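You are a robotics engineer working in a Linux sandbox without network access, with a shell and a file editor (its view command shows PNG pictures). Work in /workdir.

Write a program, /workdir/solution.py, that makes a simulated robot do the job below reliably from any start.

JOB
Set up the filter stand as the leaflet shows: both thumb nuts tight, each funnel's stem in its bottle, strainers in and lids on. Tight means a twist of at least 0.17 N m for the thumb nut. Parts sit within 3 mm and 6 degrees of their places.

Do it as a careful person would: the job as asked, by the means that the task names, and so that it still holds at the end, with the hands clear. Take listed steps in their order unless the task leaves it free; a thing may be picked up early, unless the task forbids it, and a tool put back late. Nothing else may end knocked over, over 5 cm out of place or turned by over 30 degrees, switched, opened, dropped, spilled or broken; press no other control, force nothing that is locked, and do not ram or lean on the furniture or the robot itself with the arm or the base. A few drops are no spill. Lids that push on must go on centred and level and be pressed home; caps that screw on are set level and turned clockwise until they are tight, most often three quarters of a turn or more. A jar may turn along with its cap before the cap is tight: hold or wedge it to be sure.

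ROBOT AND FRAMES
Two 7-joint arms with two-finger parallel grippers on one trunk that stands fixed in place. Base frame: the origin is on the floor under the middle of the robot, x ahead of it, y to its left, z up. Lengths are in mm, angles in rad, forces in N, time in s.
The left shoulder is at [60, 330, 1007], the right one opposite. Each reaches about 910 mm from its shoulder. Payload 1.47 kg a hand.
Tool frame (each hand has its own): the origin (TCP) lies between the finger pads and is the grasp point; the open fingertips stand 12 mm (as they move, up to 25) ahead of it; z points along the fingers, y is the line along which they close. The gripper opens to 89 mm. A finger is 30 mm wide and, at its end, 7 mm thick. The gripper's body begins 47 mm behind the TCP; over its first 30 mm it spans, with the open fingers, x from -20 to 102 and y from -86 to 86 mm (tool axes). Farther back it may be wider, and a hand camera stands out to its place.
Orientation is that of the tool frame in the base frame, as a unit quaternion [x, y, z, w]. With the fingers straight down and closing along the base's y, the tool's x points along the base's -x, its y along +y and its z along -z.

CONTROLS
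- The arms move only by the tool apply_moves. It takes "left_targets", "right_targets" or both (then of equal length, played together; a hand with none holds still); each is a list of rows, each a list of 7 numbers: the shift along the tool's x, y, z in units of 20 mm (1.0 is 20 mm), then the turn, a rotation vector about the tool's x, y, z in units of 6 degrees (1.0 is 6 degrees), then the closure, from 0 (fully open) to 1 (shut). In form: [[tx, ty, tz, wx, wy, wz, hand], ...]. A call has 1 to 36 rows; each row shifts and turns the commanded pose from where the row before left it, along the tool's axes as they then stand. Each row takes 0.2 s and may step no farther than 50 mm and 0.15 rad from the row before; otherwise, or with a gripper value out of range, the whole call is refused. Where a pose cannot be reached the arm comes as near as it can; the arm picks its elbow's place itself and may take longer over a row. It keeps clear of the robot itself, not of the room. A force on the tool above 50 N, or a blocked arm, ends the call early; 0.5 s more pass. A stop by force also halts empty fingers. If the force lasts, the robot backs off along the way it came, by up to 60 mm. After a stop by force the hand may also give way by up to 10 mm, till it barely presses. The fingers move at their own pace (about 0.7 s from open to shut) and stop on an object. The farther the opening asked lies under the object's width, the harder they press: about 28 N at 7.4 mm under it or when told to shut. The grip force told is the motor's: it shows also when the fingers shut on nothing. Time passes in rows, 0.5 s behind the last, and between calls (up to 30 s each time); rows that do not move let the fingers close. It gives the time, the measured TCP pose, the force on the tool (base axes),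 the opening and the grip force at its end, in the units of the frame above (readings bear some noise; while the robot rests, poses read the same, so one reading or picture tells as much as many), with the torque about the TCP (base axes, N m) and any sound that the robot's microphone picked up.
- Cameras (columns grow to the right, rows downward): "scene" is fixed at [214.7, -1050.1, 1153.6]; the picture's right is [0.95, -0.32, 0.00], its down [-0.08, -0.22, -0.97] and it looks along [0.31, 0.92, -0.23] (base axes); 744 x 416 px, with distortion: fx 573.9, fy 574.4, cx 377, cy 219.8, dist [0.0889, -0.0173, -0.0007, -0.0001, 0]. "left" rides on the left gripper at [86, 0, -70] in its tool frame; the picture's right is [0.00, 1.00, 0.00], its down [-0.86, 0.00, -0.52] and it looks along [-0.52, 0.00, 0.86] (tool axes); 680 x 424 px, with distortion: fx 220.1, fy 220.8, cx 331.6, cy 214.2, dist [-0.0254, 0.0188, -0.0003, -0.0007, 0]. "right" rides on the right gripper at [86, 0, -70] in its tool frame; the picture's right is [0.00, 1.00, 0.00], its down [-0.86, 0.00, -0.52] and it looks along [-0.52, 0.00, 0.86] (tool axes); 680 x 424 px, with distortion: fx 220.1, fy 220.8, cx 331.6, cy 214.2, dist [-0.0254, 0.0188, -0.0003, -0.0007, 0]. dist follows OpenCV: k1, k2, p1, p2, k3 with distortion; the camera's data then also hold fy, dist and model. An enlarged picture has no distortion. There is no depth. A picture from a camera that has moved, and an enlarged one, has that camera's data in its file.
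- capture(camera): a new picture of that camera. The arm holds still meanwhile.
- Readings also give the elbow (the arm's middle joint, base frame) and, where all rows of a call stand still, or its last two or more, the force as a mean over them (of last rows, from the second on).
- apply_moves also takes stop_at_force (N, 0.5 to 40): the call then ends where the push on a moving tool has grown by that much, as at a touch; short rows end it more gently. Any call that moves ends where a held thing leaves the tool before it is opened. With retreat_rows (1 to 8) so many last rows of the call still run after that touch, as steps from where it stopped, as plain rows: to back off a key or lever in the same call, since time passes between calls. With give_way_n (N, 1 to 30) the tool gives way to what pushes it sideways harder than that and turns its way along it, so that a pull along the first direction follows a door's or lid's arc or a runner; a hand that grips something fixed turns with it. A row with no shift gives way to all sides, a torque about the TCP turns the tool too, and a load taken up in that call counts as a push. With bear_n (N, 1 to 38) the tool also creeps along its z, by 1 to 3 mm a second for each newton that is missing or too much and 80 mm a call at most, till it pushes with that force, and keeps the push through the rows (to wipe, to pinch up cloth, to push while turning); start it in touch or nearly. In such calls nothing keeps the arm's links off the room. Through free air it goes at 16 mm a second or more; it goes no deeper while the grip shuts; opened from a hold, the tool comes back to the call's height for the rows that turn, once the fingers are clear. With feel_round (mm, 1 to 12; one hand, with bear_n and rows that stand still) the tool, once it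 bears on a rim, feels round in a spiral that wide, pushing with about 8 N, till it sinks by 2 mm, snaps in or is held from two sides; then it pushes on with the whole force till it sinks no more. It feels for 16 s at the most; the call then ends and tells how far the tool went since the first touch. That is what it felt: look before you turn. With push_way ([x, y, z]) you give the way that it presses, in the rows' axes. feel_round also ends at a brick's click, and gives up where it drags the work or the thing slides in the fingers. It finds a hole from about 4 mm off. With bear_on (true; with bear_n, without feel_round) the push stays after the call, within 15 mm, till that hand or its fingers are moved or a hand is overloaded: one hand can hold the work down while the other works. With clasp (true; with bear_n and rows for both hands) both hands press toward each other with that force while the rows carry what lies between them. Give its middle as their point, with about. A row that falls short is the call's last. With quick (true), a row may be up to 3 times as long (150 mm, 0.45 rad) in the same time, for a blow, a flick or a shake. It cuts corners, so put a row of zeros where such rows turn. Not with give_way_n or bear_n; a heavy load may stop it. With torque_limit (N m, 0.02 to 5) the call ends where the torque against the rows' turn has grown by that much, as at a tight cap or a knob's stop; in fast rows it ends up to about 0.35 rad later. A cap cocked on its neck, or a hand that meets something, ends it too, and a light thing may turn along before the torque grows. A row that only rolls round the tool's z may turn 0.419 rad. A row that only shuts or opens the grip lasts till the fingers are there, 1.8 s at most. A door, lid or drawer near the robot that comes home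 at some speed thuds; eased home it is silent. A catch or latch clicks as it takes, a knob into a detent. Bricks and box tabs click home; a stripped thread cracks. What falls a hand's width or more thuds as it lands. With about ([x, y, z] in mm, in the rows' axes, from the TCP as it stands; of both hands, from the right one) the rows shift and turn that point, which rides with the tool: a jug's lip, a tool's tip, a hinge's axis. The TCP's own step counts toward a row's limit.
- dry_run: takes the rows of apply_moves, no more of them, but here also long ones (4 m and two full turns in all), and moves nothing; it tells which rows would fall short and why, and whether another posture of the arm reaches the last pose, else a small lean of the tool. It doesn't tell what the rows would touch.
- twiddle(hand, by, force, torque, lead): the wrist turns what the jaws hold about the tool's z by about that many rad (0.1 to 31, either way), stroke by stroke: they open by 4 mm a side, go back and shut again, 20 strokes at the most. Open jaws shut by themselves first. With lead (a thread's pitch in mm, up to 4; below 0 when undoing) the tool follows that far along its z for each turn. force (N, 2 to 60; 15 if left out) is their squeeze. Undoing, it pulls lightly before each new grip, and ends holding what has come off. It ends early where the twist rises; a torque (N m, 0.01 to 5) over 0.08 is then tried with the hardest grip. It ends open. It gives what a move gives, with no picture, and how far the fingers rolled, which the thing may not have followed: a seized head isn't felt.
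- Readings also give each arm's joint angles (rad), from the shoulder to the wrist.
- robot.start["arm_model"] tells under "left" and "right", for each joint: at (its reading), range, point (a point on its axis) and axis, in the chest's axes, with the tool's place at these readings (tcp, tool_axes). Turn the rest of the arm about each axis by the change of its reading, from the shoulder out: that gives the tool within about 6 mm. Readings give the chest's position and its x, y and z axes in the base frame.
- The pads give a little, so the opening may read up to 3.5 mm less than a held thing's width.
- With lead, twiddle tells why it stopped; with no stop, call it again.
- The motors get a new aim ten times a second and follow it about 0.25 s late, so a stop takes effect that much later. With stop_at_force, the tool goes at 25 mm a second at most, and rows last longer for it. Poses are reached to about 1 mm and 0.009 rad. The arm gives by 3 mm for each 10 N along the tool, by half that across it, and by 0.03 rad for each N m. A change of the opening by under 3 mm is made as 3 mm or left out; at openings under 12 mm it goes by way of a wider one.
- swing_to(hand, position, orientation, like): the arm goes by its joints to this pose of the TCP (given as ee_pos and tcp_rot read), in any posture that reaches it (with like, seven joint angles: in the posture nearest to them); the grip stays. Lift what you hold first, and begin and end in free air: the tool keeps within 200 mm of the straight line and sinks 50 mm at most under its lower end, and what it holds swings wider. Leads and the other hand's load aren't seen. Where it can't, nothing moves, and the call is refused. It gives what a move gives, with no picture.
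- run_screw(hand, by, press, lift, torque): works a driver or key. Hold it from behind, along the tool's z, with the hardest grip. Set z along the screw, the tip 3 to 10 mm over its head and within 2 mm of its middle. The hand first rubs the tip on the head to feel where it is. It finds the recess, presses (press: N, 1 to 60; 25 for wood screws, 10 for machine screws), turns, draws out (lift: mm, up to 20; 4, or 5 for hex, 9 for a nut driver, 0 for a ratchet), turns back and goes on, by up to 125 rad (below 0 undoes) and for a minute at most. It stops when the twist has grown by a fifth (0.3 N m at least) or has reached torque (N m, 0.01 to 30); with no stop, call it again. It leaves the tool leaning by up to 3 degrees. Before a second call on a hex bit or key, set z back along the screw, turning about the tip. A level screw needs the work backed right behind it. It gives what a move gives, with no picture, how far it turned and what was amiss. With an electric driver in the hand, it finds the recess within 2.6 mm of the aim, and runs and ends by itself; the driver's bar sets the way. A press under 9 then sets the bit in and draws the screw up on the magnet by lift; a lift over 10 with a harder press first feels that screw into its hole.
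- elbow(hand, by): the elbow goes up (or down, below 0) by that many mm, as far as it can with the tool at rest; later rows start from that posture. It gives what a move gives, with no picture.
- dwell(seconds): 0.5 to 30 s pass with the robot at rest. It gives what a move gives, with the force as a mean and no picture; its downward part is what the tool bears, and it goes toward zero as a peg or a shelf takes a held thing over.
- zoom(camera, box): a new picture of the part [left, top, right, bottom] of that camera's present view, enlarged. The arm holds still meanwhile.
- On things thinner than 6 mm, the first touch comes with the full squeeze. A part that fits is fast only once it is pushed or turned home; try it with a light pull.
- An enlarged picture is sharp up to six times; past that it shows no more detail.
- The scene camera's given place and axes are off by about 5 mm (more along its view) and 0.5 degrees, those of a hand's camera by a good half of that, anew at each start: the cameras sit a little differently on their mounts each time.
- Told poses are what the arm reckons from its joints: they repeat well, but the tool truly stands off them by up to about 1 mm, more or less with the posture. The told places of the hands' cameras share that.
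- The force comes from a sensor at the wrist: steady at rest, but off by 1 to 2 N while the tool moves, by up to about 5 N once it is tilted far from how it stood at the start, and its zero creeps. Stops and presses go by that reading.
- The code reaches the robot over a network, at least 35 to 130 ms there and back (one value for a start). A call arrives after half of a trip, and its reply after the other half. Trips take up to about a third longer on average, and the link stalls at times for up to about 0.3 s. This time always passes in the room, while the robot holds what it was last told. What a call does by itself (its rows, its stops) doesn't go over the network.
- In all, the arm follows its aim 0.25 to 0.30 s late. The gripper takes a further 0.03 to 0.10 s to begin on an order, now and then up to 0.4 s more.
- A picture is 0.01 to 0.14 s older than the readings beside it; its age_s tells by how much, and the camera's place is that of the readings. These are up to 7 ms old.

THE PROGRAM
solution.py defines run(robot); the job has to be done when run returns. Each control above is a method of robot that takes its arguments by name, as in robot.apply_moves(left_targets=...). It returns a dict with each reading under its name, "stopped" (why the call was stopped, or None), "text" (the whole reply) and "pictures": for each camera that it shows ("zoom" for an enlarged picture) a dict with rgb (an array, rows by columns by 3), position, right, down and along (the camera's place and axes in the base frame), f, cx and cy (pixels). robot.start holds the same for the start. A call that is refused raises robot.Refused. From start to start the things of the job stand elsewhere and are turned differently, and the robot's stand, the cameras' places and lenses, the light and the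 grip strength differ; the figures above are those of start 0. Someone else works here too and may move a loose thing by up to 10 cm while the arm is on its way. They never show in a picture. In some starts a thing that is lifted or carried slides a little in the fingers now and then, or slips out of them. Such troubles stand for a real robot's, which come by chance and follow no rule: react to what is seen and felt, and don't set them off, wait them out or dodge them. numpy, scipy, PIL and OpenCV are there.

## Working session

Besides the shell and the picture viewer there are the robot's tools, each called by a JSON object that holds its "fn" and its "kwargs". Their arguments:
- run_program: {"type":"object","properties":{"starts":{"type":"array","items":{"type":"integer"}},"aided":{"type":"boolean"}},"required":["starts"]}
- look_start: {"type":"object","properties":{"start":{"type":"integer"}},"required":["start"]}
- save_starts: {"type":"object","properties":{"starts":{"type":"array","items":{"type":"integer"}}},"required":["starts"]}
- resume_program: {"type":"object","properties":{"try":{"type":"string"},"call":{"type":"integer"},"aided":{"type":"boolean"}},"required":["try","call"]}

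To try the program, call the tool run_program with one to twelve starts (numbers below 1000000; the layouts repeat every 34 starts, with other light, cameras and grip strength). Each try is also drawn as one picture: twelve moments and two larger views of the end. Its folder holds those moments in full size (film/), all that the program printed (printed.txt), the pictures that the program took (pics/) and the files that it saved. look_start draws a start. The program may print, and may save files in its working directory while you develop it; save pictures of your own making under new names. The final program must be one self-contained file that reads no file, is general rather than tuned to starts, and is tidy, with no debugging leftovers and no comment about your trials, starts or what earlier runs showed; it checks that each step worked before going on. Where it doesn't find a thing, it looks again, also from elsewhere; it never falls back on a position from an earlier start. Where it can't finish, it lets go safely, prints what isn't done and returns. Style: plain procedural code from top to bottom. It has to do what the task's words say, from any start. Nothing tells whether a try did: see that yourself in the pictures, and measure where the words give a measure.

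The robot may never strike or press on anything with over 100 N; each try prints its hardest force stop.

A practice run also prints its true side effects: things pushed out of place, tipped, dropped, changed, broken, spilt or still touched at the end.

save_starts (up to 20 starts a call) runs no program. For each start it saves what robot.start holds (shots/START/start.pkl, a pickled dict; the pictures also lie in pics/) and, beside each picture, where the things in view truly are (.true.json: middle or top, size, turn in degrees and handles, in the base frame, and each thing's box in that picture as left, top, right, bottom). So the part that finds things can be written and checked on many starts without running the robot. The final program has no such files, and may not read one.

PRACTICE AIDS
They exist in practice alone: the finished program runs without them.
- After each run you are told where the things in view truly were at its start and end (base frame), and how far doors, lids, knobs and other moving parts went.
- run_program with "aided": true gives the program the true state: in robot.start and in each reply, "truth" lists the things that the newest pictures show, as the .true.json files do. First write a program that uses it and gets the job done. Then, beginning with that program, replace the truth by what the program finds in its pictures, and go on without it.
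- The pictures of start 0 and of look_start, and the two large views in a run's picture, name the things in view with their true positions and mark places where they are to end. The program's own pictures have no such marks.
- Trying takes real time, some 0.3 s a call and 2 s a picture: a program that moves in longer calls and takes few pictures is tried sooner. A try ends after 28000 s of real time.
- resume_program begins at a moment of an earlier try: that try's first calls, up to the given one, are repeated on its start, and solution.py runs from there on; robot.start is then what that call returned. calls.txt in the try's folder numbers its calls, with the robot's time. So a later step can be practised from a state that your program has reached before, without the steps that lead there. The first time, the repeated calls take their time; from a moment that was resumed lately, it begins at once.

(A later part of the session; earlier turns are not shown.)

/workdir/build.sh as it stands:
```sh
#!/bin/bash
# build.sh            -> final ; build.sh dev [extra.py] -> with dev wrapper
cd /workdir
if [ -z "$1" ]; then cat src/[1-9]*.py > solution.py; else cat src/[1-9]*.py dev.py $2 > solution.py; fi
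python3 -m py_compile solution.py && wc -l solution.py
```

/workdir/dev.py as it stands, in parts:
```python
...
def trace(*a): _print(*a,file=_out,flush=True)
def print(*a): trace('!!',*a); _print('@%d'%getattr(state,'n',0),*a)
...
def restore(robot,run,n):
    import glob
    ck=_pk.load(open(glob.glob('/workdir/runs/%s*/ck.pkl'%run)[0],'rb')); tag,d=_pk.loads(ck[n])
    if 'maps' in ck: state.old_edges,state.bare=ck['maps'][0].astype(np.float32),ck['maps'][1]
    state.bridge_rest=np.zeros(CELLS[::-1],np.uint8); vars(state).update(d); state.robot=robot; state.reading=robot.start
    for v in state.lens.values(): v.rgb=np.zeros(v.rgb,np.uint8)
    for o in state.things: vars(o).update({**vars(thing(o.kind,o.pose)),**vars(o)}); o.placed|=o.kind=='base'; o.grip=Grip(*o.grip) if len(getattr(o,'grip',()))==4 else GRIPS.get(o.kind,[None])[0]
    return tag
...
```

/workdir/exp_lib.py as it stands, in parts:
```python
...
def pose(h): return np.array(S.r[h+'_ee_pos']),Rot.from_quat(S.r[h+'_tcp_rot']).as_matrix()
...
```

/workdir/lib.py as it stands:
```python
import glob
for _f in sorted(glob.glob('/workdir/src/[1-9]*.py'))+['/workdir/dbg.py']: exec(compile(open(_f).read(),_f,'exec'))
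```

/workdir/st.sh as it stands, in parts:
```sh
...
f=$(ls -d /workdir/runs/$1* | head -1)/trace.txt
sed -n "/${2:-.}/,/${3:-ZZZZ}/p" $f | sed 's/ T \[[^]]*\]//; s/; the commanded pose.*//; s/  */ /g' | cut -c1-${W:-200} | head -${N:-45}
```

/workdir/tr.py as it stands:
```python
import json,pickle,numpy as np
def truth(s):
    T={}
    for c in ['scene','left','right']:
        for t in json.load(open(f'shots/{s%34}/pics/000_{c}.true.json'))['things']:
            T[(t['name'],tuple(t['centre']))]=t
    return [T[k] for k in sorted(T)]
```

```bash
cd /workdir; sed -n '/search @113/,/search @149/p' runs/047_start164/trace.txt | head -5; awk '/#114 /,/#149 /' runs/047_start164/trace.txt | sed 's/ T \[[^]]*\]//; s/; the commanded pose.*//; s/  */ /g; s/ Ey.*\] \[/ [/; s/ Ey.*//' | cut -c1-210
```

```text
 #114 163s travel r 10 [576.5, 14.4, 869.9] F [0.3, -0.4, -0.1] w 0.0 19.2
 #115 164s push_free r 2 [577.4, 14.8, 850.2] F [0.4, -0.1, 0.1] w 0.0 19.1
 #116 167s push_free r 12 [577.4, 14.4, 794.7] F [0.1, -0.1, 0.2] w 0.0 19.2
 #117 171s push_free r 14 [541.9, -20.5, 795.3] F [0.6, 0.1, 0.1] w 0.0 18.7
 #118 172s push_free r 2 [547.4, -14.4, 795.0] F [-0.2, -0.4, 0.4] w 0.0 19.3
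 #119 174s push_free r 7 [547.7, -14.1, 854.6] F [0.4, -0.1, -0.1] w 0.0 19.5
== search @119 bottle [462.09 -95.49 764.03] r[-30.16 86.03 30.29]
 #120 177s travel r 12 [420.0, -137.1, 1060.0] F [0.4, 0.3, -0.1] w 88.8 0.1
 #122 179s travel r 6 [420.3, 3.8, 1059.5] F [0.0, 0.3, 0.1] w 88.8 0.1
 match4 @123 bottle [498. -67.] s 0.38 (array([513., -54., 764.]), 90) 1s
 match5 @123 bottle [513. -54.] s 0.42 (array([514., -54., 763.]), 89) 1s
!! found bottle [514. -54. 763.] lean 89
!! With a bottle: forced corner.
== search @123 bottle [473.19 -75.77 763.5 ] r[-22.21 87.42 22.43]
 #124 183s travel r 6 [432.8, -123.6, 1059.6] F [0.0, 0.3, -0.2] w 88.8 0.1
 #126 185s travel r 6 [433.7, 16.6, 1060.6] F [0.3, -0.2, -0.1] w 88.8 0.0
 match6 @127 bottle [514. -54.] s 0.40 (array([514., -54., 763.]), 90) 1s
 match7 @127 bottle [514. -54.] s 0.40 (array([514., -54., 763.]), 90) 1s
!! found bottle [514. -54. 763.] lean 90
!! push right [560.68 -6.75 793.26] r[166.3 68.88 0. ] [-35. -35. 0.]
 #128 194s travel r 10 [560.7, -6.8, 868.1] F [0.3, 0.1, 0.1] w 0.0 19.5
 #129 195s push_free r 2 [560.1, -6.7, 848.4] F [0.1, -0.4, -0.1] w 0.0 19.5
 #130 198s push_free r 13 [560.5, -6.6, 793.2] F [0.4, -0.3, 0.6] w 0.0 19.7
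 #131 202s push_free r 14 [526.0, -41.6, 793.0] F [0.8, -0.1, 0.2] w 0.0 19.7
 #132 203s push_free r 2 [531.3, -36.4, 792.8] F [0.3, -0.2, -0.1] w 0.0 19.8
 #133 205s push_free r 7 [531.1, -36.1, 852.6] F [0.2, -0.2, 0.2] w 0.0 19.3
== search @133 bottle [ 438.47 -110.76 762.61] r[-22.35 87.68 22.46]
 #134 208s travel r 11 [420.2, -159.9, 1059.4] F [0.2, 0.1, -0.1] w 88.8 0.0
 #136 209s travel r 2 [420.4, -159.6, 1059.4] F [0.2, 0.0, 0.1] w 88.8 0.1
 #137 210s swing r 0 [420.2, -18.1, 1060.3] F [-0.1, 0.2, 0.3] w 88.8 0.0
 #138 211s travel r 2 [419.7, -19.0, 1059.4] F [-0.1, 0.1, 0.4] w 88.8 0.0
 match8 @139 bottle [479. -89.] s 0.44 (array([483., -80., 763.]), 90) 1s
 match9 @139 bottle [483. -80.] s 0.44 (array([483., -80., 763.]), 90) 1s
!! found bottle [483. -80. 763.] lean 90
 grip right w 48 tilt 88 along 0 head 19 120 from [439.86 -94.6 763.5 ] r[-14.78 88.88 14.79] rest [ 583. -279.84 764. ] r[-90.73 52.38 90.73] 3.8s
 #140 220s travel r 10 [490.4, -77.3, 835.3] F [0.5, -0.6, 0.1] w 64.0 0.0
 fit10 @141 seen_loose bottle [439.76 -94.44 763.5 ] r[-14.76 88.88 14.77] d [-0.1 0.2 0. ] s 0.61 w 0.46
 fit11 @141 seen_loose bottle [439.82 -94.43 764.05] r[-14.81 89.15 14.75] d [-0. 0.2 0.6] s 0.62 w 0.47
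 #142 221s take r 2 [490.6, -77.4, 817.3] F [0.5, -0.5, 0.2] w 64.0 0.1
 #143 224s take r 9 [490.0, -76.8, 777.8] F [0.0, -0.3, 0.2] w 64.0 0.1
 fit12 @144 seen_loose bottle [439.36 -94.46 763.5 ] r[-14.59 88.9 14.59] d [-0.4 -0. 0. ] s 0.55 w 0.41
 fit13 @144 seen_loose bottle [439.53 -94.41 762.94] r[-14.49 88.34 14.65] d [-0.2 0. -0.6] s 0.55 w 0.43
 #145 226s set_opening r 4 [489.9, -76.9, 778.0] F [0.0, -0.4, 0.4] w 46.4 27.8
 #146 227s move_on r 3 [490.7, -76.6, 796.0] F [0.1, -0.5, -0.9] w 46.4 27.4
 #147 229s travel r 22 [495.1, -86.8, 897.9] F [0.4, -0.3, 0.2] w 39.1 0.0 ['stopped in row 5 (right hand): the held thing left the tool
!! With a bottle: the bottle is out of the fingers.
 #148 230s set_opening r 2 [495.0, -86.5, 897.9] F [0.4, -0.3, 0.2] w 45.1 0.0
 #149 232s free_hand r 6 [494.9, -86.8, 957.6] F [0.1, -0.3, -0.2] w 45.1 0.0
```

```bash
cd /workdir; timeout 570 python3 t30.py "range(0,34,2)" > o1.txt 2>&1 & timeout 570 python3 t30.py "range(1,34,2)" > o2.txt 2>&1; wait; cat o1.txt o2.txt | cut -c1-170
```

```text
0 bo:r0-- bo:r0-- po:r32-1 po:r81- br:r01- nu:r16-1 nu:r01- fu:l16p-2- fu:l24-- st:l8-- st:l1611 li:r8p11- li:l16p111 17s
2 bo:l0p-1- bo:r0p11- po:l16p11- po:r0p1-- br:l0p-1- nu:l8-- nu:r0p1-- fu:l0p-2- fu:l011 st:l8-1 st:l0-1 li:l0-1 li:l011 16s
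4 bo:r0-1 bo:r01- po:r16-- po:r0-- br:r01- nu:r161- nu:r0-- fu:l8p-1- fu:r0p111 st:r16-- st:l16p13- li:r8p11- li:r8-- 20s
6 bo:r0-- bo:r0-1 po:r0-- po:r16-1 br:l0p11- nu:r0p1-2 nu:l16p111 fu:l811 fu:l01- st:l0-1 st:l24-1 li:l0-1 li:l011 16s
8 bo:r0-- bo:r3211 po:r02- po:r8-- br:r8-- nu:r0-- nu:r16-- fu:l24p-2- fu:l161- st:l32-- st:l1621 li:r8p1-- li:l8p-2- 16s
10 bo:l8p-1- bo:l0-1 po:l16-- po:r16p1-2 br:l0p111 nu:l81- nu:r24p1-1 fu:l0p11- fu:l16-1 st:l0-1 st:l0-- li:l011 li:l011 17s
12 bo:r24-- bo:r8-- po:r32-1 po:r81- br:r8/-40-- nu:r482- nu:r81- fu:r40-2 fu:l40p121 st:l2431 st:l2413 li:l24-- li:r24p11- 14s
14 bo:r0-- bo:l0p-1- po:r0p1-- po:r24-- br:l0p-1- nu:r0p1-- nu:r24-1 fu:l0p11- fu:l011 st:l0-- st:l011 li:l0-1 li:l011 18s
16 bo:r8-- bo:r0-1 po:r32-- po:r8-- br:r16-- nu:r24-- nu:r0-- fu:r24-- fu:l32p-2- st:l24-- st:r8p1-- li:l16p-31 li:r8p11- 14s
18 bo:r16-1 bo:r0-- po:l32p11- po:r0p1-1 br:l0p11- nu:l16-- nu:r0p1-1 fu:l8p11- fu:l16-- st:l81- st:l011 li:l811 li:l011 16s
20 bo:l0p-1- bo:r0p1-- po:l32p-1- po:r0p1-1 br:l0p11- nu:l16-1 nu:r0p1-1 fu:l8p11- fu:l81- st:l0-1 st:l011 li:l011 li:l011 17s
22 bo:r01- bo:r0-- po:r161- po:r0-1 br:r0-1 nu:r24-1 nu:r0-- fu:r24-1 fu:r8-- st:r8-- st:l24p-2- li:r8p111 li:l16p-11 14s
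24 bo:l8p-1- bo:r8p1-- po:r40-- po:r16-- br:l8p-1- nu:l40-- nu:r0p1-- fu:l16p-1- fu:l811 st:l16-1 st:l16-1 li:l16-- li:l0-1 13s
26 bo:r161- bo:r0-- po:r8-- po:r0-- br:r0-- nu:r8-1 nu:r01- fu:l8p-11 fu:l0-- st:l16-1 st:l0-1 li:l011 li:l0-- 18s
28 bo:l0p-1- bo:l0-- po:l16-1 po:r8p1-1 br:l0p11- nu:l011 nu:l011 fu:l011 fu:l16-- st:l03- st:l0-1 li:l01- li:l0-- 17s
30 bo:r0-- bo:r0-1 po:r16-- po:r1611 br:l0p11- nu:r0p1-- nu:r16-1 fu:l16p111 fu:l81- st:l8-1 st:l40-1 li:l8-1 li:l011 16s
32 bo:r8-- bo:r161- po:r161- po:r24-- br:l40p-1- nu:r24p2-- nu:r32-- fu:l40p-23 fu:l321- st:r16p1-- st:r241- li:r16-- li:r24-- 17s
route time 0.11079312963429509 0.7843399047851562
1 bo:r16-1 bo:r0-- po:r2422 po:r0-- br:r81- nu:r32-- nu:r0-- fu:r24-- fu:r8-1 st:l32p11- st:l161- li:r16p12- li:l16p111 16s
3 bo:l0p-1- bo:r0p1-1 po:l16p111 po:r0p1-1 br:l0p11- nu:l0-- nu:r0p1-1 fu:l8p11- fu:l8-- st:l8-1 st:l811 li:l8-1 li:l813 15s
5 bo:r0-- bo:r0-1 po:r0-- po:r0-1 br:l0p11- nu:r0p1-1 nu:r0-- fu:l16p-1- fu:l011 st:l8-- st:l16-- li:l811 li:l0-2 16s
7 bo:r241- bo:l8p-1- po:r24p1-2 po:r16-- br:l16p11- nu:r40p112 nu:r32-- fu:l24p111 fu:l1611 st:l24-1 st:l24-- li:l2412 li:l81- 14s
9 bo:r01- bo:r0-- po:r0-- po:r0-- br:l0p-1- nu:r0p1-- nu:r0-- fu:l16p-11 fu:l8-1 st:l811 st:l011 li:l811 li:l011 14s
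11 bo:r0-1 bo:r0-1 po:r0-- po:r0-1 br:l0p11- nu:r0p1-2 nu:r0-- fu:l8p-1- fu:l011 st:r8p111 st:l0p-21 li:r0p1-- li:l0p-11 16s
13 bo:l16p-1- bo:r8p1-2 po:r32-1 po:r0-- br:r24-1 nu:r40-- nu:r01- fu:r24-- fu:l32p-2- st:l242- st:l24-- li:r16p11- li:l24p113 15s
15 bo:r0-- bo:r0-- po:r8-1 po:r8-- br:r0-- nu:r011 nu:r011 fu:r81- fu:l24p-2- st:l8-- st:l16-- li:r0p1-- li:r16-- 16s
17 bo:r81- bo:r8-- po:r8-- po:r16-- br:l16p11- nu:r8p1-1 nu:r2412 fu:l24p121 fu:l811 st:r16p11- st:l8p111 li:r16p11- li:l8p-11 17s
19 bo:r0-- bo:l0p-1- po:r8p1-- po:r0-- br:r0-- nu:r8-- nu:r0-- fu:l24p-2- fu:l811 st:r0p1-- st:r01- li:l24p11- li:l811 16s
21 bo:r0-- bo:r0-- po:r161- po:r0-- br:l16p11- nu:r16p1-- nu:r0-- fu:l32p-2- fu:l1611 st:r16p1-1 st:l16p-2- li:l24-- li:r16p1-- 15s
23 bo:l0p-1- bo:r0p1-1 po:r0-- po:r0-- br:r0-- nu:r0-- nu:r0-1 fu:l0p111 fu:l01- st:l0-- st:l011 li:r0p12- li:l0p111 18s
25 bo:r241- bo:r0-- po:r16-1 po:r01- br:r0-- nu:r16-1 nu:r0-- fu:l16p12- fu:l24-- st:l16-1 st:r0p11- li:r8-- li:l16p111 15s
27 bo:r0-- bo:r0-- po:r82- po:r0-- br:r0-- nu:r16-- nu:r0-- fu:r8-- fu:l16p121 st:r8p112 st:l8p-2- li:r0p1-- li:l8p-11 15s
29 bo:l16p-1- bo:r0p1-1 po:r32-- po:r8-- br:l0p11- nu:l16-1 nu:r0p1-1 fu:l0p111 fu:l011 st:l0-1 st:l0-1 li:l0-1 li:l24-3 16s
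31 bo:r16-- bo:r0-- po:r321- po:r81- br:r16-- nu:r40-3 nu:r01- fu:l32p-23 fu:l16-- st:l24-- st:l1611 li:r16p11- li:r81- 16s
33 bo:l0p-1- bo:r0p1-1 po:r16-- po:r0-- br:r0-- nu:l16p-11 nu:r0p1-- fu:l0p-2- fu:l0-- st:l0-1 st:l011 li:l011 li:r8p111 22s
route time 0.092242854570473 0.7164545059204102
```

```bash
cd /workdir; ./build.sh dev; cat > chk.py <<'E'
# chk.py <run prefix>: printed lines and nut peaks of a batch
import glob,sys,re
for d in sorted(glob.glob('/workdir/runs/%s*'%sys.argv[1])):
    t=open(d+'/trace.txt').read()
    print(d.split('/')[-1],'offc',re.findall(r'offcentre (\w)\w+ \[.*\] ([\d.]+)',t).__repr__().replace("'","").replace(', ',' '),'peaks',[re.findall(r', ([\d.-]+)\)',l) for l in t.split('\n') if l.startswith(' screwed')].__repr__().replace("'",""))
E
```

```text
1865 solution.py
```

{"fn": "run_program", "kwargs": {"starts": [167,168,169,170,171,172]}}

```text
start 167: the program ran to its end; ended at 1144 s after 711 calls; force stops 0; side effects: none; picture: runs/048_start167/film.png
truly, at the start (base frame, mm): filter stand base middle [679.0, -25.0, 752.0], turned -11.0 degrees; funnel bridge middle [498.0, -53.0, 756.0], turned -86.0 degrees; square post middle [737.0, -240.0, 831.0], turned -71.0 degrees; catch bottle middle [473.0, -219.0, 786.0], turned 11.0 degrees; plastic funnel middle [716.0, 123.0, 781.0], turned 89.0 degrees; cone strainer middle [488.0, 272.0, 765.0], turned -114.0 degrees; strainer lid middle [640.0, 107.0, 754.0], turned -1.0 degrees; square post middle [757.0, -297.0, 831.0], turned -71.0 degrees; catch bottle middle [571.0, -348.0, 786.0], turned -47.0 degrees; plastic funnel middle [700.0, 210.0, 791.0], turned -90.0 degrees; cone strainer middle [809.0, 323.0, 765.0], turned 74.0 degrees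; strainer lid middle [472.0, 108.0, 754.0], turned -21.0 degrees; thumb nut middle [693.0, -255.0, 772.0], turned -71.0 degrees; thumb nut middle [712.0, -312.0, 772.0], turned -71.0 degrees; bridge rest middle [498.0, -53.0, 745.0], turned -86.0 degrees; funnel rack middle [660.0, 250.0, 779.0], turned -90.0 degrees
truly, at the end (base frame, mm): filter stand base middle [679.0, -25.0, 752.0], turned -11.0 degrees; funnel bridge middle [678.0, -25.0, 899.0], turned 169.0 degrees; square post middle [765.0, -41.0, 831.0], turned -11.0 degrees; catch bottle middle [715.0, -31.0, 804.0], turned -45.0 degrees; plastic funnel middle [712.0, -31.0, 878.0], turned 149.0 degrees; cone strainer middle [642.0, -18.0, 904.0], turned -133.0 degrees; strainer lid middle [713.0, -31.0, 938.0], turned -1.0 degrees; square post middle [592.0, -8.0, 831.0], turned -103.0 degrees; catch bottle middle [644.0, -17.0, 804.0], turned -3.0 degrees; plastic funnel middle [642.0, -18.0, 878.0], turned -89.0 degrees; cone strainer middle [712.0, -32.0, 904.0], turned 49.0 degrees; strainer lid middle [642.0, -18.0, 938.0], turned -57.0 degrees; thumb nut middle [765.0, -41.0, 911.0], turned -66.0 degrees; thumb nut middle [592.0, -8.0, 911.0], turned 1.0 degrees; tube connector middle [470.0, -463.0, 746.0], turned 180.0 degrees; tube connector middle [507.0, -441.0, 746.0], turned 180.0 degrees
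@707 The filter stand is set up.

start 168: the program ran to its end; ended at 1136 s after 696 calls; force stops 0; side effects: none; picture: runs/048_start168/film.png
truly, at the start (base frame, mm): filter stand base middle [731.0, -65.0, 752.0], turned -79.0 degrees; funnel bridge middle [474.0, -14.0, 756.0], turned -94.0 degrees; square post middle [657.0, -231.0, 831.0], turned -90.0 degrees; catch bottle middle [470.0, -306.0, 786.0], turned -96.0 degrees; plastic funnel middle [709.0, 366.0, 781.0], turned -72.0 degrees; cone strainer middle [489.0, 251.0, 765.0], turned -125.0 degrees; strainer lid middle [612.0, -67.0, 754.0], turned -168.0 degrees; square post middle [658.0, -291.0, 831.0], turned -90.0 degrees; catch bottle middle [565.0, -148.0, 786.0], turned -150.0 degrees; plastic funnel middle [801.0, 253.0, 781.0], turned 180.0 degrees; cone strainer middle [597.0, 59.0, 765.0], turned -23.0 degrees; strainer lid middle [471.0, 161.0, 754.0], turned -9.0 degrees; thumb nut middle [610.0, -231.0, 772.0], turned -90.0 degrees; thumb nut middle [611.0, -291.0, 772.0], turned -90.0 degrees; bridge rest middle [474.0, -14.0, 745.0], turned -94.0 degrees; funnel rack middle [660.0, 200.0, 779.0], turned -90.0 degrees
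truly, at the end (base frame, mm): filter stand base middle [731.0, -65.0, 752.0], turned -79.0 degrees; funnel bridge middle [731.0, -65.0, 899.0], turned -79.0 degrees; square post middle [748.0, -151.0, 831.0], turned 11.0 degrees; catch bottle middle [725.0, -30.0, 804.0], turned -55.0 degrees; plastic funnel middle [725.0, -30.0, 878.0], turned -112.0 degrees; cone strainer middle [725.0, -31.0, 904.0], turned -98.0 degrees; strainer lid middle [737.0, -99.0, 938.0], turned 148.0 degrees; square post middle [714.0, 22.0, 831.0], turned -81.0 degrees; catch bottle middle [738.0, -100.0, 804.0], turned -174.0 degrees; plastic funnel middle [738.0, -100.0, 878.0], turned 146.0 degrees; cone strainer middle [737.0, -100.0, 904.0], turned -83.0 degrees; strainer lid middle [725.0, -30.0, 938.0], turned -29.0 degrees; thumb nut middle [748.0, -151.0, 911.0], turned -73.0 degrees; thumb nut middle [714.0, 22.0, 911.0], turned -61.0 degrees; tube connector middle [470.0, -513.0, 746.0], turned 180.0 degrees; tube connector middle [507.0, -491.0, 746.0], turned 180.0 degrees
@695 The filter stand is set up.

start 169: the program ran to its end; ended at 693 s after 300 calls; force stops 3, the hardest at 50 N; side effects: none; picture: runs/048_start169/film.png
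truly, at the start (base frame, mm): filter stand base middle [567.0, 32.0, 752.0], turned -134.0 degrees; funnel bridge middle [365.0, 29.0, 756.0], turned 96.0 degrees; square post middle [656.0, -160.0, 831.0], turned -76.0 degrees; catch bottle middle [388.0, -171.0, 786.0], turned -115.0 degrees; plastic funnel middle [631.0, 294.0, 791.0], turned -86.0 degrees; cone strainer middle [454.0, 299.0, 765.0], turned -11.0 degrees; strainer lid middle [334.0, 323.0, 754.0], turned 90.0 degrees; square post middle [670.0, -218.0, 831.0], turned -76.0 degrees; catch bottle middle [549.0, -307.0, 786.0], turned 153.0 degrees; plastic funnel middle [637.0, 214.0, 791.0], turned -86.0 degrees; cone strainer middle [557.0, 208.0, 803.0], turned -86.0 degrees; strainer lid middle [424.0, 215.0, 754.0], turned -154.0 degrees; thumb nut middle [610.0, -171.0, 772.0], turned -76.0 degrees; thumb nut middle [625.0, -229.0, 772.0], turned -76.0 degrees; bridge rest middle [372.0, -6.0, 745.0], turned -89.0 degrees; post block middle [642.0, -194.0, 756.0], turned -76.0 degrees
truly, at the end (base frame, mm): filter stand base middle [567.0, 32.0, 752.0], turned -134.0 degrees; funnel bridge middle [365.0, 29.0, 756.0], turned 96.0 degrees; square post middle [628.0, 96.0, 831.0], turned 46.0 degrees; catch bottle middle [593.0, 58.0, 804.0], turned -64.0 degrees; plastic funnel middle [631.0, 294.0, 791.0], turned -86.0 degrees; cone strainer middle [454.0, 299.0, 765.0], turned -11.0 degrees; strainer lid middle [334.0, 323.0, 754.0], turned 90.0 degrees; square post middle [727.0, -176.0, 762.0], turned -48.0 degrees; catch bottle middle [544.0, 7.0, 804.0], turned -178.0 degrees; plastic funnel middle [637.0, 214.0, 791.0], turned -86.0 degrees; cone strainer middle [557.0,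 208.0, 803.0], turned -86.0 degrees; strainer lid middle [424.0, 215.0, 754.0], turned -154.0 degrees; thumb nut middle [610.0, -172.0, 772.0], turned -77.0 degrees; thumb nut middle [623.0, -229.0, 772.0], turned -77.0 degrees; citrus feed bottle middle [575.0, -455.0, 795.0], turned -90.0 degrees; tube connector middle [444.0, -459.0, 746.0], turned 180.0 degrees
@75 With a bottle: the bottle is not where it was seen.
@81 found bottle [ 548. -364.  785.] lean 1
@133 With a post: the right hand met something.
@134 Putting the post back: the right hand met something.
@140 found post [732. -80. 747.] lean 90
@146 With a post: the left hand met something.
@157 found post [732. -82. 747.] lean 90
@158 With a post: the right hand met something.
@164 found post [734. -82. 747.] lean 90
@168 With a post: the right hand met something.
@174 found post [739. -83. 742.] lean 91
@178 With a post: the fingers met something on their way to the post.
@184 found post [765. -83. 754.] lean 93
@188 With a post: the fingers met something on their way to the post.
@194 found post [775. -70. 765.] lean 92
@222 With a post: the fingers did not shut on the post.
@234 found post [793. -81. 766.] lean 89
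@234 With a post: no grip reaches the post and its place.
@238 found post [794. -83. 763.] lean 94
@250 found post [797. -83. 751.] lean 87
@250 With a post: no grip reaches the post and its place.
@254 found post [797. -84. 750.] lean 91
@256 With a post: the right hand met something.
@262 found post [803. -76. 743.] lean 92
@262 With a post: no grip reaches the post and its place.
@266 found post [802. -76. 749.] lean 92
@268 With a post: the right hand met something.
@274 found post [806. -67. 750.] lean 91
@274 With a post: no grip reaches the post and its place.
@278 found post [806. -68. 746.] lean 91
@280 With a post: the right hand met something.
@286 found post [810. -59. 750.] lean 90
@286 With a post: no grip reaches the post and its place.
@290 found post [812. -60. 744.] lean 93
@293 With a post: the fingers met something beside the post.
@299 found post [814. -53. 750.] lean 90
@299 With a post: no grip reaches the post and its place.
@299 Stopped: a post could not be put in its place. Not done: post, bridge, nut, nut, funnel, funnel, strainer, strainer, lid, lid.

start 170: the program ran to its end; ended at 1041 s after 622 calls; force stops 0; side effects: none; picture: runs/048_start170/film.png
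truly, at the start (base frame, mm): filter stand base middle [625.0, -41.0, 752.0], turned -99.0 degrees; funnel bridge middle [488.0, -21.0, 756.0], turned 92.0 degrees; square post middle [763.0, -267.0, 831.0], turned -95.0 degrees; catch bottle middle [472.0, -190.0, 786.0], turned 127.0 degrees; plastic funnel middle [751.0, 33.0, 781.0], turned -13.0 degrees; cone strainer middle [590.0, 302.0, 765.0], turned -148.0 degrees; strainer lid middle [477.0, 322.0, 754.0], turned -69.0 degrees; square post middle [757.0, -327.0, 831.0], turned -95.0 degrees; catch bottle middle [596.0, -205.0, 786.0], turned -145.0 degrees; plastic funnel middle [775.0, 171.0, 791.0], turned -99.0 degrees; cone strainer middle [696.0, 184.0, 803.0], turned -99.0 degrees; strainer lid middle [461.0, 233.0, 754.0], turned 99.0 degrees; thumb nut middle [716.0, -263.0, 772.0], turned -95.0 degrees; thumb nut middle [710.0, -323.0, 772.0], turned -95.0 degrees; bridge rest middle [492.0, -40.0, 745.0], turned -90.0 degrees; tube connector middle [470.0, -513.0, 746.0], turned 180.0 degrees
truly, at the end (base frame, mm): filter stand base middle [625.0, -41.0, 752.0], turned -99.0 degrees; funnel bridge middle [625.0, -40.0, 899.0], turned 81.0 degrees; square post middle [639.0, 46.0, 831.0], turned -9.0 degrees; catch bottle middle [620.0, -76.0, 804.0], turned 93.0 degrees; plastic funnel middle [630.0, -5.0, 878.0], turned -62.0 degrees; cone strainer middle [619.0, -76.0, 904.0], turned 168.0 degrees; strainer lid middle [620.0, -76.0, 938.0], turned -84.0 degrees; square post middle [611.0, -128.0, 831.0], turned -12.0 degrees; catch bottle middle [631.0, -5.0, 804.0], turned -179.0 degrees; plastic funnel middle [619.0, -75.0, 878.0], turned -170.0 degrees; cone strainer middle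 [631.0, -5.0, 904.0], turned -138.0 degrees; strainer lid middle [631.0, -5.0, 938.0], turned 54.0 degrees; thumb nut middle [639.0, 46.0, 911.0], turned -28.0 degrees; thumb nut middle [611.0, -128.0, 911.0], turned -40.0 degrees; tube connector middle [470.0, -513.0, 746.0], turned 180.0 degrees; tube connector middle [507.0, -491.0, 746.0], turned 180.0 degrees
@617 The filter stand is set up.

start 171: the program ran to its end; ended at 1001 s after 598 calls; force stops 0; side effects: none; picture: runs/048_start171/film.png
truly, at the start (base frame, mm): filter stand base middle [679.0, -57.0, 752.0], turned 168.0 degrees; funnel bridge middle [497.0, -161.0, 751.0], turned -91.0 degrees; square post middle [702.0, -169.0, 831.0], turned -91.0 degrees; catch bottle middle [488.0, -319.0, 786.0], turned -25.0 degrees; plastic funnel middle [605.0, 73.0, 781.0], turned 176.0 degrees; cone strainer middle [635.0, 427.0, 765.0], turned -166.0 degrees; strainer lid middle [546.0, 393.0, 754.0], turned 101.0 degrees; square post middle [701.0, -229.0, 831.0], turned -91.0 degrees; catch bottle middle [781.0, -276.0, 786.0], turned -78.0 degrees; plastic funnel middle [472.0, 248.0, 781.0], turned -26.0 degrees; cone strainer middle [736.0, 91.0, 765.0], turned -172.0 degrees; strainer lid middle [465.0, 139.0, 754.0], turned -90.0 degrees; thumb nut middle [655.0, -168.0, 772.0], turned -91.0 degrees; thumb nut middle [654.0, -228.0, 772.0], turned -91.0 degrees; bridge rest middle [500.0, 0.0, 745.0], turned -90.0 degrees; funnel rack middle [660.0, 250.0, 779.0], turned -90.0 degrees
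truly, at the end (base frame, mm): filter stand base middle [678.0, -57.0, 752.0], turned 168.0 degrees; funnel bridge middle [679.0, -57.0, 899.0], turned -12.0 degrees; square post middle [765.0, -75.0, 831.0], turned 169.0 degrees; catch bottle middle [644.0, -49.0, 804.0], turned -6.0 degrees; plastic funnel middle [714.0, -64.0, 878.0], turned -140.0 degrees; cone strainer middle [644.0, -50.0, 904.0], turned 168.0 degrees; strainer lid middle [644.0, -50.0, 938.0], turned 101.0 degrees; square post middle [592.0, -39.0, 831.0], turned -104.0 degrees; catch bottle middle [714.0, -64.0, 804.0], turned -100.0 degrees; plastic funnel middle [644.0, -50.0, 878.0], turned -92.0 degrees; cone strainer middle [714.0, -64.0, 904.0], turned 146.0 degrees; strainer lid middle [714.0, -64.0, 938.0], turned -126.0 degrees; thumb nut middle [765.0, -75.0, 911.0], turned -98.0 degrees; thumb nut middle [592.0, -39.0, 911.0], turned -32.0 degrees; tube connector middle [470.0, -463.0, 746.0], turned 180.0 degrees; tube connector middle [507.0, -441.0, 746.0], turned 180.0 degrees
@594 The filter stand is set up.

start 172: the program ran to its end; ended at 1030 s after 650 calls; force stops 0; side effects: none; picture: runs/048_start172/film.png
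truly, at the start (base frame, mm): filter stand base middle [580.0, 89.0, 752.0], turned 150.0 degrees; funnel bridge middle [346.0, -52.0, 752.0], turned 93.0 degrees; square post middle [629.0, -65.0, 831.0], turned -81.0 degrees; catch bottle middle [460.0, -122.0, 786.0], turned 128.0 degrees; plastic funnel middle [660.0, 459.0, 781.0], turned -4.0 degrees; cone strainer middle [530.0, 471.0, 765.0], turned -91.0 degrees; strainer lid middle [420.0, 346.0, 754.0], turned -67.0 degrees; square post middle [638.0, -124.0, 831.0], turned -81.0 degrees; catch bottle middle [459.0, -216.0, 786.0], turned -101.0 degrees; plastic funnel middle [453.0, 456.0, 781.0], turned -166.0 degrees; cone strainer middle [751.0, 349.0, 765.0], turned 141.0 degrees; strainer lid middle [404.0, 182.0, 754.0], turned -58.0 degrees; thumb nut middle [583.0, -72.0, 772.0], turned -81.0 degrees; thumb nut middle [592.0, -131.0, 772.0], turned -81.0 degrees; funnel rack middle [560.0, 300.0, 779.0], turned -90.0 degrees; bridge rest middle [400.0, 50.0, 745.0], turned -90.0 degrees
truly, at the end (base frame, mm): filter stand base middle [580.0, 89.0, 752.0], turned 150.0 degrees; funnel bridge middle [581.0, 89.0, 899.0], turned 151.0 degrees; square post middle [657.0, 45.0, 831.0], turned -30.0 degrees; catch bottle middle [611.0, 71.0, 804.0], turned 148.0 degrees; plastic funnel middle [612.0, 71.0, 878.0], turned -34.0 degrees; cone strainer middle [551.0, 106.0, 904.0], turned -150.0 degrees; strainer lid middle [550.0, 105.0, 938.0], turned -137.0 degrees; square post middle [503.0, 132.0, 831.0], turned -122.0 degrees; catch bottle middle [549.0, 107.0, 804.0], turned -85.0 degrees; plastic funnel middle [550.0, 106.0, 878.0], turned 124.0 degrees; cone strainer middle [613.0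, 71.0, 904.0], turned 62.0 degrees; strainer lid middle [614.0, 71.0, 938.0], turned -17.0 degrees; thumb nut middle [657.0, 45.0, 911.0], turned -24.0 degrees; thumb nut middle [503.0, 132.0, 911.0], turned -14.0 degrees; amber feed bottle middle [575.0, -485.0, 795.0], turned -90.0 degrees; citrus feed bottle middle [575.0, -405.0, 795.0], turned -90.0 degrees
@646 The filter stand is set up.
```

```bash
cd /workdir; cat > tw.sh <<'E'
#!/bin/bash
# tw.sh run from to : trace between two call numbers
awk "/#$2 /,/#$3 /" /workdir/runs/$1/trace.txt | sed 's/ T \[[^]]*\]//; s/; the commanded pose.*//; s/  */ /g' | sed "${J:-s/ Ey[^]]*\]//}" | cut -c1-${W:-230}
E
chmod +x tw.sh; J=' ' ./tw.sh 048_start169 122 180
```

```text
 #122 172s travel r 12 [671.4, -220.2, 965.7] F [-0.3, 0.2, 0.1] w 30.0 0.0 Ey -313 J [ 0. 0.5 0.2 1.3 -0.1 1.3 0. ] 
 fit60 @123 seen_loose post [ 669.07 -219.83 746. ] r[ 0. 0. -78.8] d [-0.9 0.3 0. ] s 0.64 w 0.44
 fit61 @123 seen_loose post [ 668.47 -220.49 746.3 ] r[ -0.44 0.05 -77.14] d [-1.5 -0.4 0.3] s 0.71 w 0.49
 #124 173s take r 2 [669.3, -219.7, 947.3] F [0.0, -0.1, 0.0] w 30.0 0.0 Ey -313 J [ 0. 0.5 0.2 1.4 -0.1 1.2 0. ] 
 #125 177s take r 15 [669.3, -219.9, 879.2] F [-0.2, 0.3, -0.1] w 30.0 0.1 Ey -312 J [ 0. 0.6 0.2 1.5 -0.1 1.1 0.1] 
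 fit62 @126 seen_loose post [ 667.86 -219.87 746. ] r[ 0. 0. -78.71] d [-1.2 -0. 0. ] s 0.64 w 0.49
 fit63 @126 seen_loose post [ 667.92 -220.4 746.64] r[ -0.46 0.1 -76.84] d [-1.2 -0.6 0.6] s 0.70 w 0.54
 #127 178s settle r 2 [668.3, -220.0, 879.1] F [0.1, 0.3, -0.1] w 30.0 0.2 Ey -313 J [ 0. 0.6 0.2 1.5 -0.1 1.1 0.1] 
 #128 180s set_opening r 4 [668.3, -220.0, 879.1] F [-0.2, 0.3, -0.1] w 14.0 24.6 Ey -312 J [ 0. 0.6 0.2 1.5 -0.1 1.1 0.1] 
 #129 181s move_on r 5 [668.2, -220.1, 916.7] F [0.2, -0.3, -1.1] w 14.0 24.4 Ey -313 J [ 0. 0.6 0.2 1.4 -0.1 1.2 0. ] 
 #130 185s travel r 16 [506.1, -33.1, 922.2] F [0.1, 0.2, -0.7] w 14.0 25.3 Ey -281 J [ 0.2 0.3 0.4 1.8 -0.1 1. -0.1] 
 fit64 @131 look_in_hand post [505.96 -33.16 788.84] r[ 0.13 0.01 -43.8 ] d [-0.1 0.1 -0.3] s 0.45 w 0.31
 fit65 @131 look_in_hand post [505.34 -33.84 788.39] r[ 0.11 -0.03 -43.8 ] d [-0.7 -0.6 -0.7] s 0.49 w 0.35
 inhand [-0. 0.05 0.26] [ 0.06 -0. 0. ]
 fit66 @132 look_at_seat base [567.49 30.37 740. ] r[ 0. 0. 46.18] d [ 0.5 -0.1 0. ] s 0.75 w 0.63
 fit67 @132 look_at_seat base [567.5 30.36 740. ] r[ 0. 0. 46.18] d [ 0.5 -0.1 0. ] s 0.75 w 0.63
 #133 187s settle r 2 [509.6, -30.6, 912.3] F [-0.8, -0.2, 14.1] w 14.0 24.8 Ey -280 J [ 0.2 0.3 0.4 1.9 -0.1 1. -0.1] 
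!! With a post: the right hand met something.
 #134 191s travel r 16 [669.7, -221.0, 929.9] F [0.5, 0.7, 15.1] w 14.0 24.8 Ey -315 J [ 0. 0.6 0.2 1.4 -0.1 1.2 0.1] 
!! Putting the post back: the right hand met something.
 #135 193s set_opening r 2 [669.7, -221.0, 929.9] F [-0.4, 0.2, -0.1] w 20.4 0.0 Ey -313 J [ 0. 0.6 0.2 1.4 -0.1 1.2 0.1] 
 #136 194s free_hand r 6 [666.8, -220.6, 976.7] F [-0.1, -0.3, 0.1] w 20.4 0.1 Ey -311 J [ 0. 0.5 0.2 1.3 -0.1 1.3 0. ] 
== search @136 post [ 669.9 -221.74 796.55] r[ -0.04 -0.38 -78.59]
 #137 198s travel r 7 [590.8, -291.0, 1059.3] F [-0.1, -0.5, 0.0] w 88.8 0.0 Ey -322 J [-0.1 -0.2 0.2 2.1 0. 0.7 0. ] 
 #139 200s travel r 6 [589.6, -151.9, 1060.2] F [0.2, -0.1, -0.5] w 88.8 0.1 Ey -312 J [ 0. -0.1 0.3 2. -0.1 0.7 0.2] 
 match68 @140 post [ 670. -221.] s 0.42 (array([ 732., -145., 747.]), 90) 13s
 match69 @140 post [ 732. -145.] s 0.52 (array([732., -80., 747.]), 90) 7s
!! found post [732. -80. 747.] lean 90
 grip left w 14 tilt -56 along 0 head -89 -134 from [ 732.52 -164.94 746.95] r[-69.75 68.98 69.75] rest None 0.8s
 #141 224s travel r 14 [419.7, -470.6, 1099.5] F [0.1, 0.1, -0.6] w 88.8 0.0 Ey -328 J [-0.2 -0.3 -0.1 2. -0. 1.5 -0.3] 
 #142 225s travel l 2 [479.8, 299.3, 1399.8] F [0.2, -0.3, 0.2] w 30.0 0.0 Ey 241 J [-0.5 -0.8 0.3 2. 0.5 0.6 -0.3] 
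 #143 227s swing l 0 [634.7, 293.8, 1329.2] F [0.2, 0.2, 0.1] w 30.0 0.1 Ey 327 J [-0.2 -0.2 0.1 1.6 0.7 0.9 -0.7] 
 #144 228s swing l 0 [758.3, 178.6, 1141.1] F [-0.1, -0.1, 0.1] w 30.0 0.1 Ey 302 J [ 0.2 0.5 -0.3 1.2 0.9 1.1 -1.1] 
 #145 230s swing l 0 [727.5, -28.1, 889.3] F [0.0, -0.4, 0.1] w 30.0 0.1 Ey 207 J [ 0.5 1.1 -0.5 0.8 1. 1.3 -1.5] 
 #146 232s travel l 5 [730.6, -29.2, 839.2] F [-0.1, -0.6, 0.5] w 30.0 0.2 Ey 205 J [ 0.5 1.1 -0.4 0.8 1. 1.2 -1.6] ['stopped in row 5 (left hand): the force on the tool passed its limit at 50 N (the readings are from after the st
!! With a post: the left hand met something.
 #147 233s set_opening l 2 [730.6, -29.0, 839.2] F [0.0, -0.3, 0.1] w 36.0 0.0 Ey 205 J [ 0.5 1.1 -0.4 0.8 1. 1.2 -1.6] 
 #148 236s free_hand l 6 [727.7, -27.8, 897.8] F [0.0, -0.3, -0.1] w 36.0 0.0 Ey 211 J [ 0.5 1.1 -0.4 0.8 1. 1.3 -1.5] 
== search @148 post [ 732.52 -164.94 746.95] r[-69.75 68.98 69.75]
 #149 237s travel l 2 [727.7, -27.8, 897.9] F [-0.2, -0.4, 0.0] w 36.0 0.1 Ey 211 J [ 0.5 1.1 -0.4 0.8 1. 1.3 -1.5] 
 #150 239s swing l 0 [724.2, 98.2, 1090.4] F [-0.1, -0.2, 0.5] w 36.0 0.0 Ey 294 J [ 0.2 0.4 -0.1 1.4 0.9 0.9 -1.3] 
 #151 240s swing l 0 [592.6, 150.4, 1171.9] F [0.0, -0.3, 0.0] w 36.0 0.0 Ey 318 J [-0. -0.2 0.2 2.1 0.9 0.6 -1. ] 
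 #152 243s swing l 0 [494.9, 283.5, 1394.9] F [0.1, -0.5, 0.3] w 36.0 0.1 Ey 242 J [-0.5 -0.7 0.3 2. 0.5 0.6 -0.3] 
 #153 244s travel l 2 [479.8, 301.1, 1399.8] F [0.2, -0.1, 0.2] w 36.0 0.0 Ey 240 J [-0.5 -0.8 0.3 2. 0.5 0.6 -0.3] 
 #154 248s travel r 15 [652.0, -150.7, 1060.4] F [-0.5, 0.1, -0.5] w 88.8 0.1 Ey -310 J [ 0.1 0.1 0.3 1.8 -0.2 0.7 0.3] 
 #156 249s travel r 6 [652.2, -10.0, 1059.7] F [-0.4, 0.1, 0.0] w 88.8 0.0 Ey -274 J [ 0.3 0.3 0.3 1.5 -0.3 0.8 0.5] 
 match70 @157 post [732. -80.] s 0.38 (array([732., -82., 747.]), 90) 6s
 match71 @157 post [732. -82.] s 0.38 (array([732., -82., 747.]), 90) 6s
!! found post [732. -82. 747.] lean 90
 grip right w 14 tilt -104 along 0 head -89 30 from [ 733.45 -166.67 746.95] r[-69.86 68.91 69.86] rest [633.61 -77.5 746.95] r[ 110.4 29.58 -110.4 ] 1.5s
 #158 268s travel r 18 [730.7, -59.0, 824.4] F [-0.1, 0.1, -0.5] w 29.6 0.1 Ey -251 J [0.3 1. 0.1 0.9 0.1 1.1 1.8] ['stopped in row 18 (right hand): the force on the tool passed its limit at 50 N (the readings are from after the s
!! With a post: the right hand met something.
 #159 269s set_opening r 2 [730.4, -59.0, 824.2] F [-0.5, 0.1, -0.5] w 35.6 0.1 Ey -251 J [0.3 1. 0.1 0.9 0.1 1.1 1.8] 
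 #160 271s free_hand r 7 [726.9, -61.5, 883.7] F [-0.1, 0.2, -0.3] w 35.6 0.0 Ey -254 J [0.3 1. 0.1 0.8 0.1 1.2 1.8] 
== search @160 post [ 733.45 -166.67 746.95] r[-69.86 68.91 69.86]
 #161 276s travel r 16 [653.0, -151.3, 1060.6] F [-0.2, 0.1, -0.2] w 88.4 0.1 Ey -308 J [ 0.1 0.1 0.2 1.8 -0.2 0.7 0.3] 
 #163 278s travel r 6 [652.4, -11.1, 1060.5] F [-0.1, -0.3, -0.6] w 88.4 0.1 Ey -272 J [ 0.3 0.3 0.3 1.5 -0.3 0.8 0.4] 
 match72 @164 post [732. -82.] s 0.40 (array([734., -82., 747.]), 90) 6s
 match73 @164 post [734. -82.] s 0.40 (array([734., -82., 747.]), 90) 6s
!! found post [734. -82. 747.] lean 90
 grip right w 14 tilt 104 along 0 head 91 -150 from [ 735.84 -167. 746.95] r[-70.03 68.8 70.03] rest [ 793.61 -317.5 746.95] r[ 110.4 29.58 -110.4 ] 1.5s
 #165 293s travel r 2 [652.5, -11.2, 1060.3] F [0.0, 0.2, -0.4] w 30.4 0.1 Ey -272 J [ 0.3 0.3 0.3 1.5 -0.3 0.8 0.4] 
 #166 295s swing r 0 [705.7, -47.0, 974.8] F [-0.1, 0.2, 0.0] w 30.4 0.1 Ey -257 J [ 0.3 0.7 0.1 1.2 -0. 1.1 -0.4] 
 #167 297s swing r 0 [725.1, -61.2, 888.4] F [-0.2, -0.2, -0.3] w 30.4 0.1 Ey -247 J [ 0.3 1. 0. 0.8 0.2 1.3 -1.3] 
 #168 298s travel r 5 [731.7, -57.8, 824.6] F [0.5, -0.2, 0.2] w 30.4 0.1 Ey -244 J [ 0.3 1.1 0. 0.8 0.2 1.2 -1.4] ['stopped in row 5 (right hand): the force on the tool passed its limit at 50 N (the readings are from after the st
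!! With a post: the right hand met something.
 #169 300s set_opening r 2 [731.6, -57.9, 824.3] F [0.0, 0.5, -0.1] w 36.4 0.0 Ey -244 J [ 0.3 1.1 0. 0.8 0.2 1.2 -1.4] 
 #170 302s free_hand r 7 [724.7, -61.0, 883.9] F [-0.2, 0.0, -0.4] w 36.4 0.0 Ey -247 J [ 0.3 1. 0. 0.8 0.2 1.3 -1.3] 
== search @170 post [ 735.84 -167. 746.95] r[-70.03 68.8 70.03]
 #171 305s travel r 13 [654.8, -152.3, 1060.8] F [-0.1, 0.4, -0.2] w 88.8 0.1 Ey -293 J [ 0.6 0.1 -0.3 1.8 -0.1 0.7 0.2] 
 #173 307s travel r 6 [654.7, -12.3, 1059.7] F [0.1, 0.1, -0.5] w 88.8 0.0 Ey -245 J [ 0.7 0.3 -0.2 1.5 -0.1 0.8 0.3] 
 match74 @174 post [734. -82.] s 0.49 (array([739., -83., 742.]), 91) 7s
 match75 @174 post [739. -83.] s 0.49 (array([739., -83., 742.]), 91) 6s
!! found post [739. -83. 742.] lean 91
 grip right w 14 tilt 96 along 0 head 91 -120 from [ 741.27 -167.7 750.56] r[-73.51 66.03 66.15] rest [ 762.5 -246.39 746.95] r[ 90.73 52.38 -90.73] 1.1s
 #175 325s travel r 15 [733.4, -55.0, 810.8] F [-0.4, 0.1, 0.5] w 29.6 0.1 Ey -232 J [ 0.3 1. 0.1 0.9 0. 1.1 -1.2] 
 fit76 @176 seen_loose post [ 744.05 -167.92 750.56] r[-73.76 65.85 66.4 ] d [ 2.8 -0.2 0. ] s 0.51 w 0.44
 fit77 @176 seen_loose post [ 743.63 -167.29 751.29] r[-72. 66.75 68.56] d [2.4 0.4 0.7] s 0.57 w 0.50
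 #177 326s take r 2 [737.1, -55.2, 791.6] F [0.0, 0.1, 0.1] w 29.6 0.0 Ey -230 J [ 0.3 1.1 0.1 0.9 0. 1.1 -1.2] 
 #178 327s take r 6 [738.5, -54.7, 784.8] F [-0.1, 0.4, -0.3] w 29.6 0.1 Ey -229 J [ 0.3 1.1 0.1 0.9 -0. 1. -1.2] ["stopped in row 4 (right hand): the force on the tool changed by as much as was asked
!! With a post: the fingers met something on their way to the post.
 #179 329s set_opening r 2 [738.3, -54.6, 784.7] F [-0.2, 0.5, 0.1] w 35.6 0.0 Ey -229 J [ 0.3 1.1 0.1 0.9 -0. 1. -1.2] 
 #180 331s free_hand r 7 [733.1, -55.0, 844.7] F [-0.3, 0.3, -0.3] w 35.6 0.1 Ey -234 J [ 0.3 1. 0.1 0.9 -0. 1.1 -1.2] 
```

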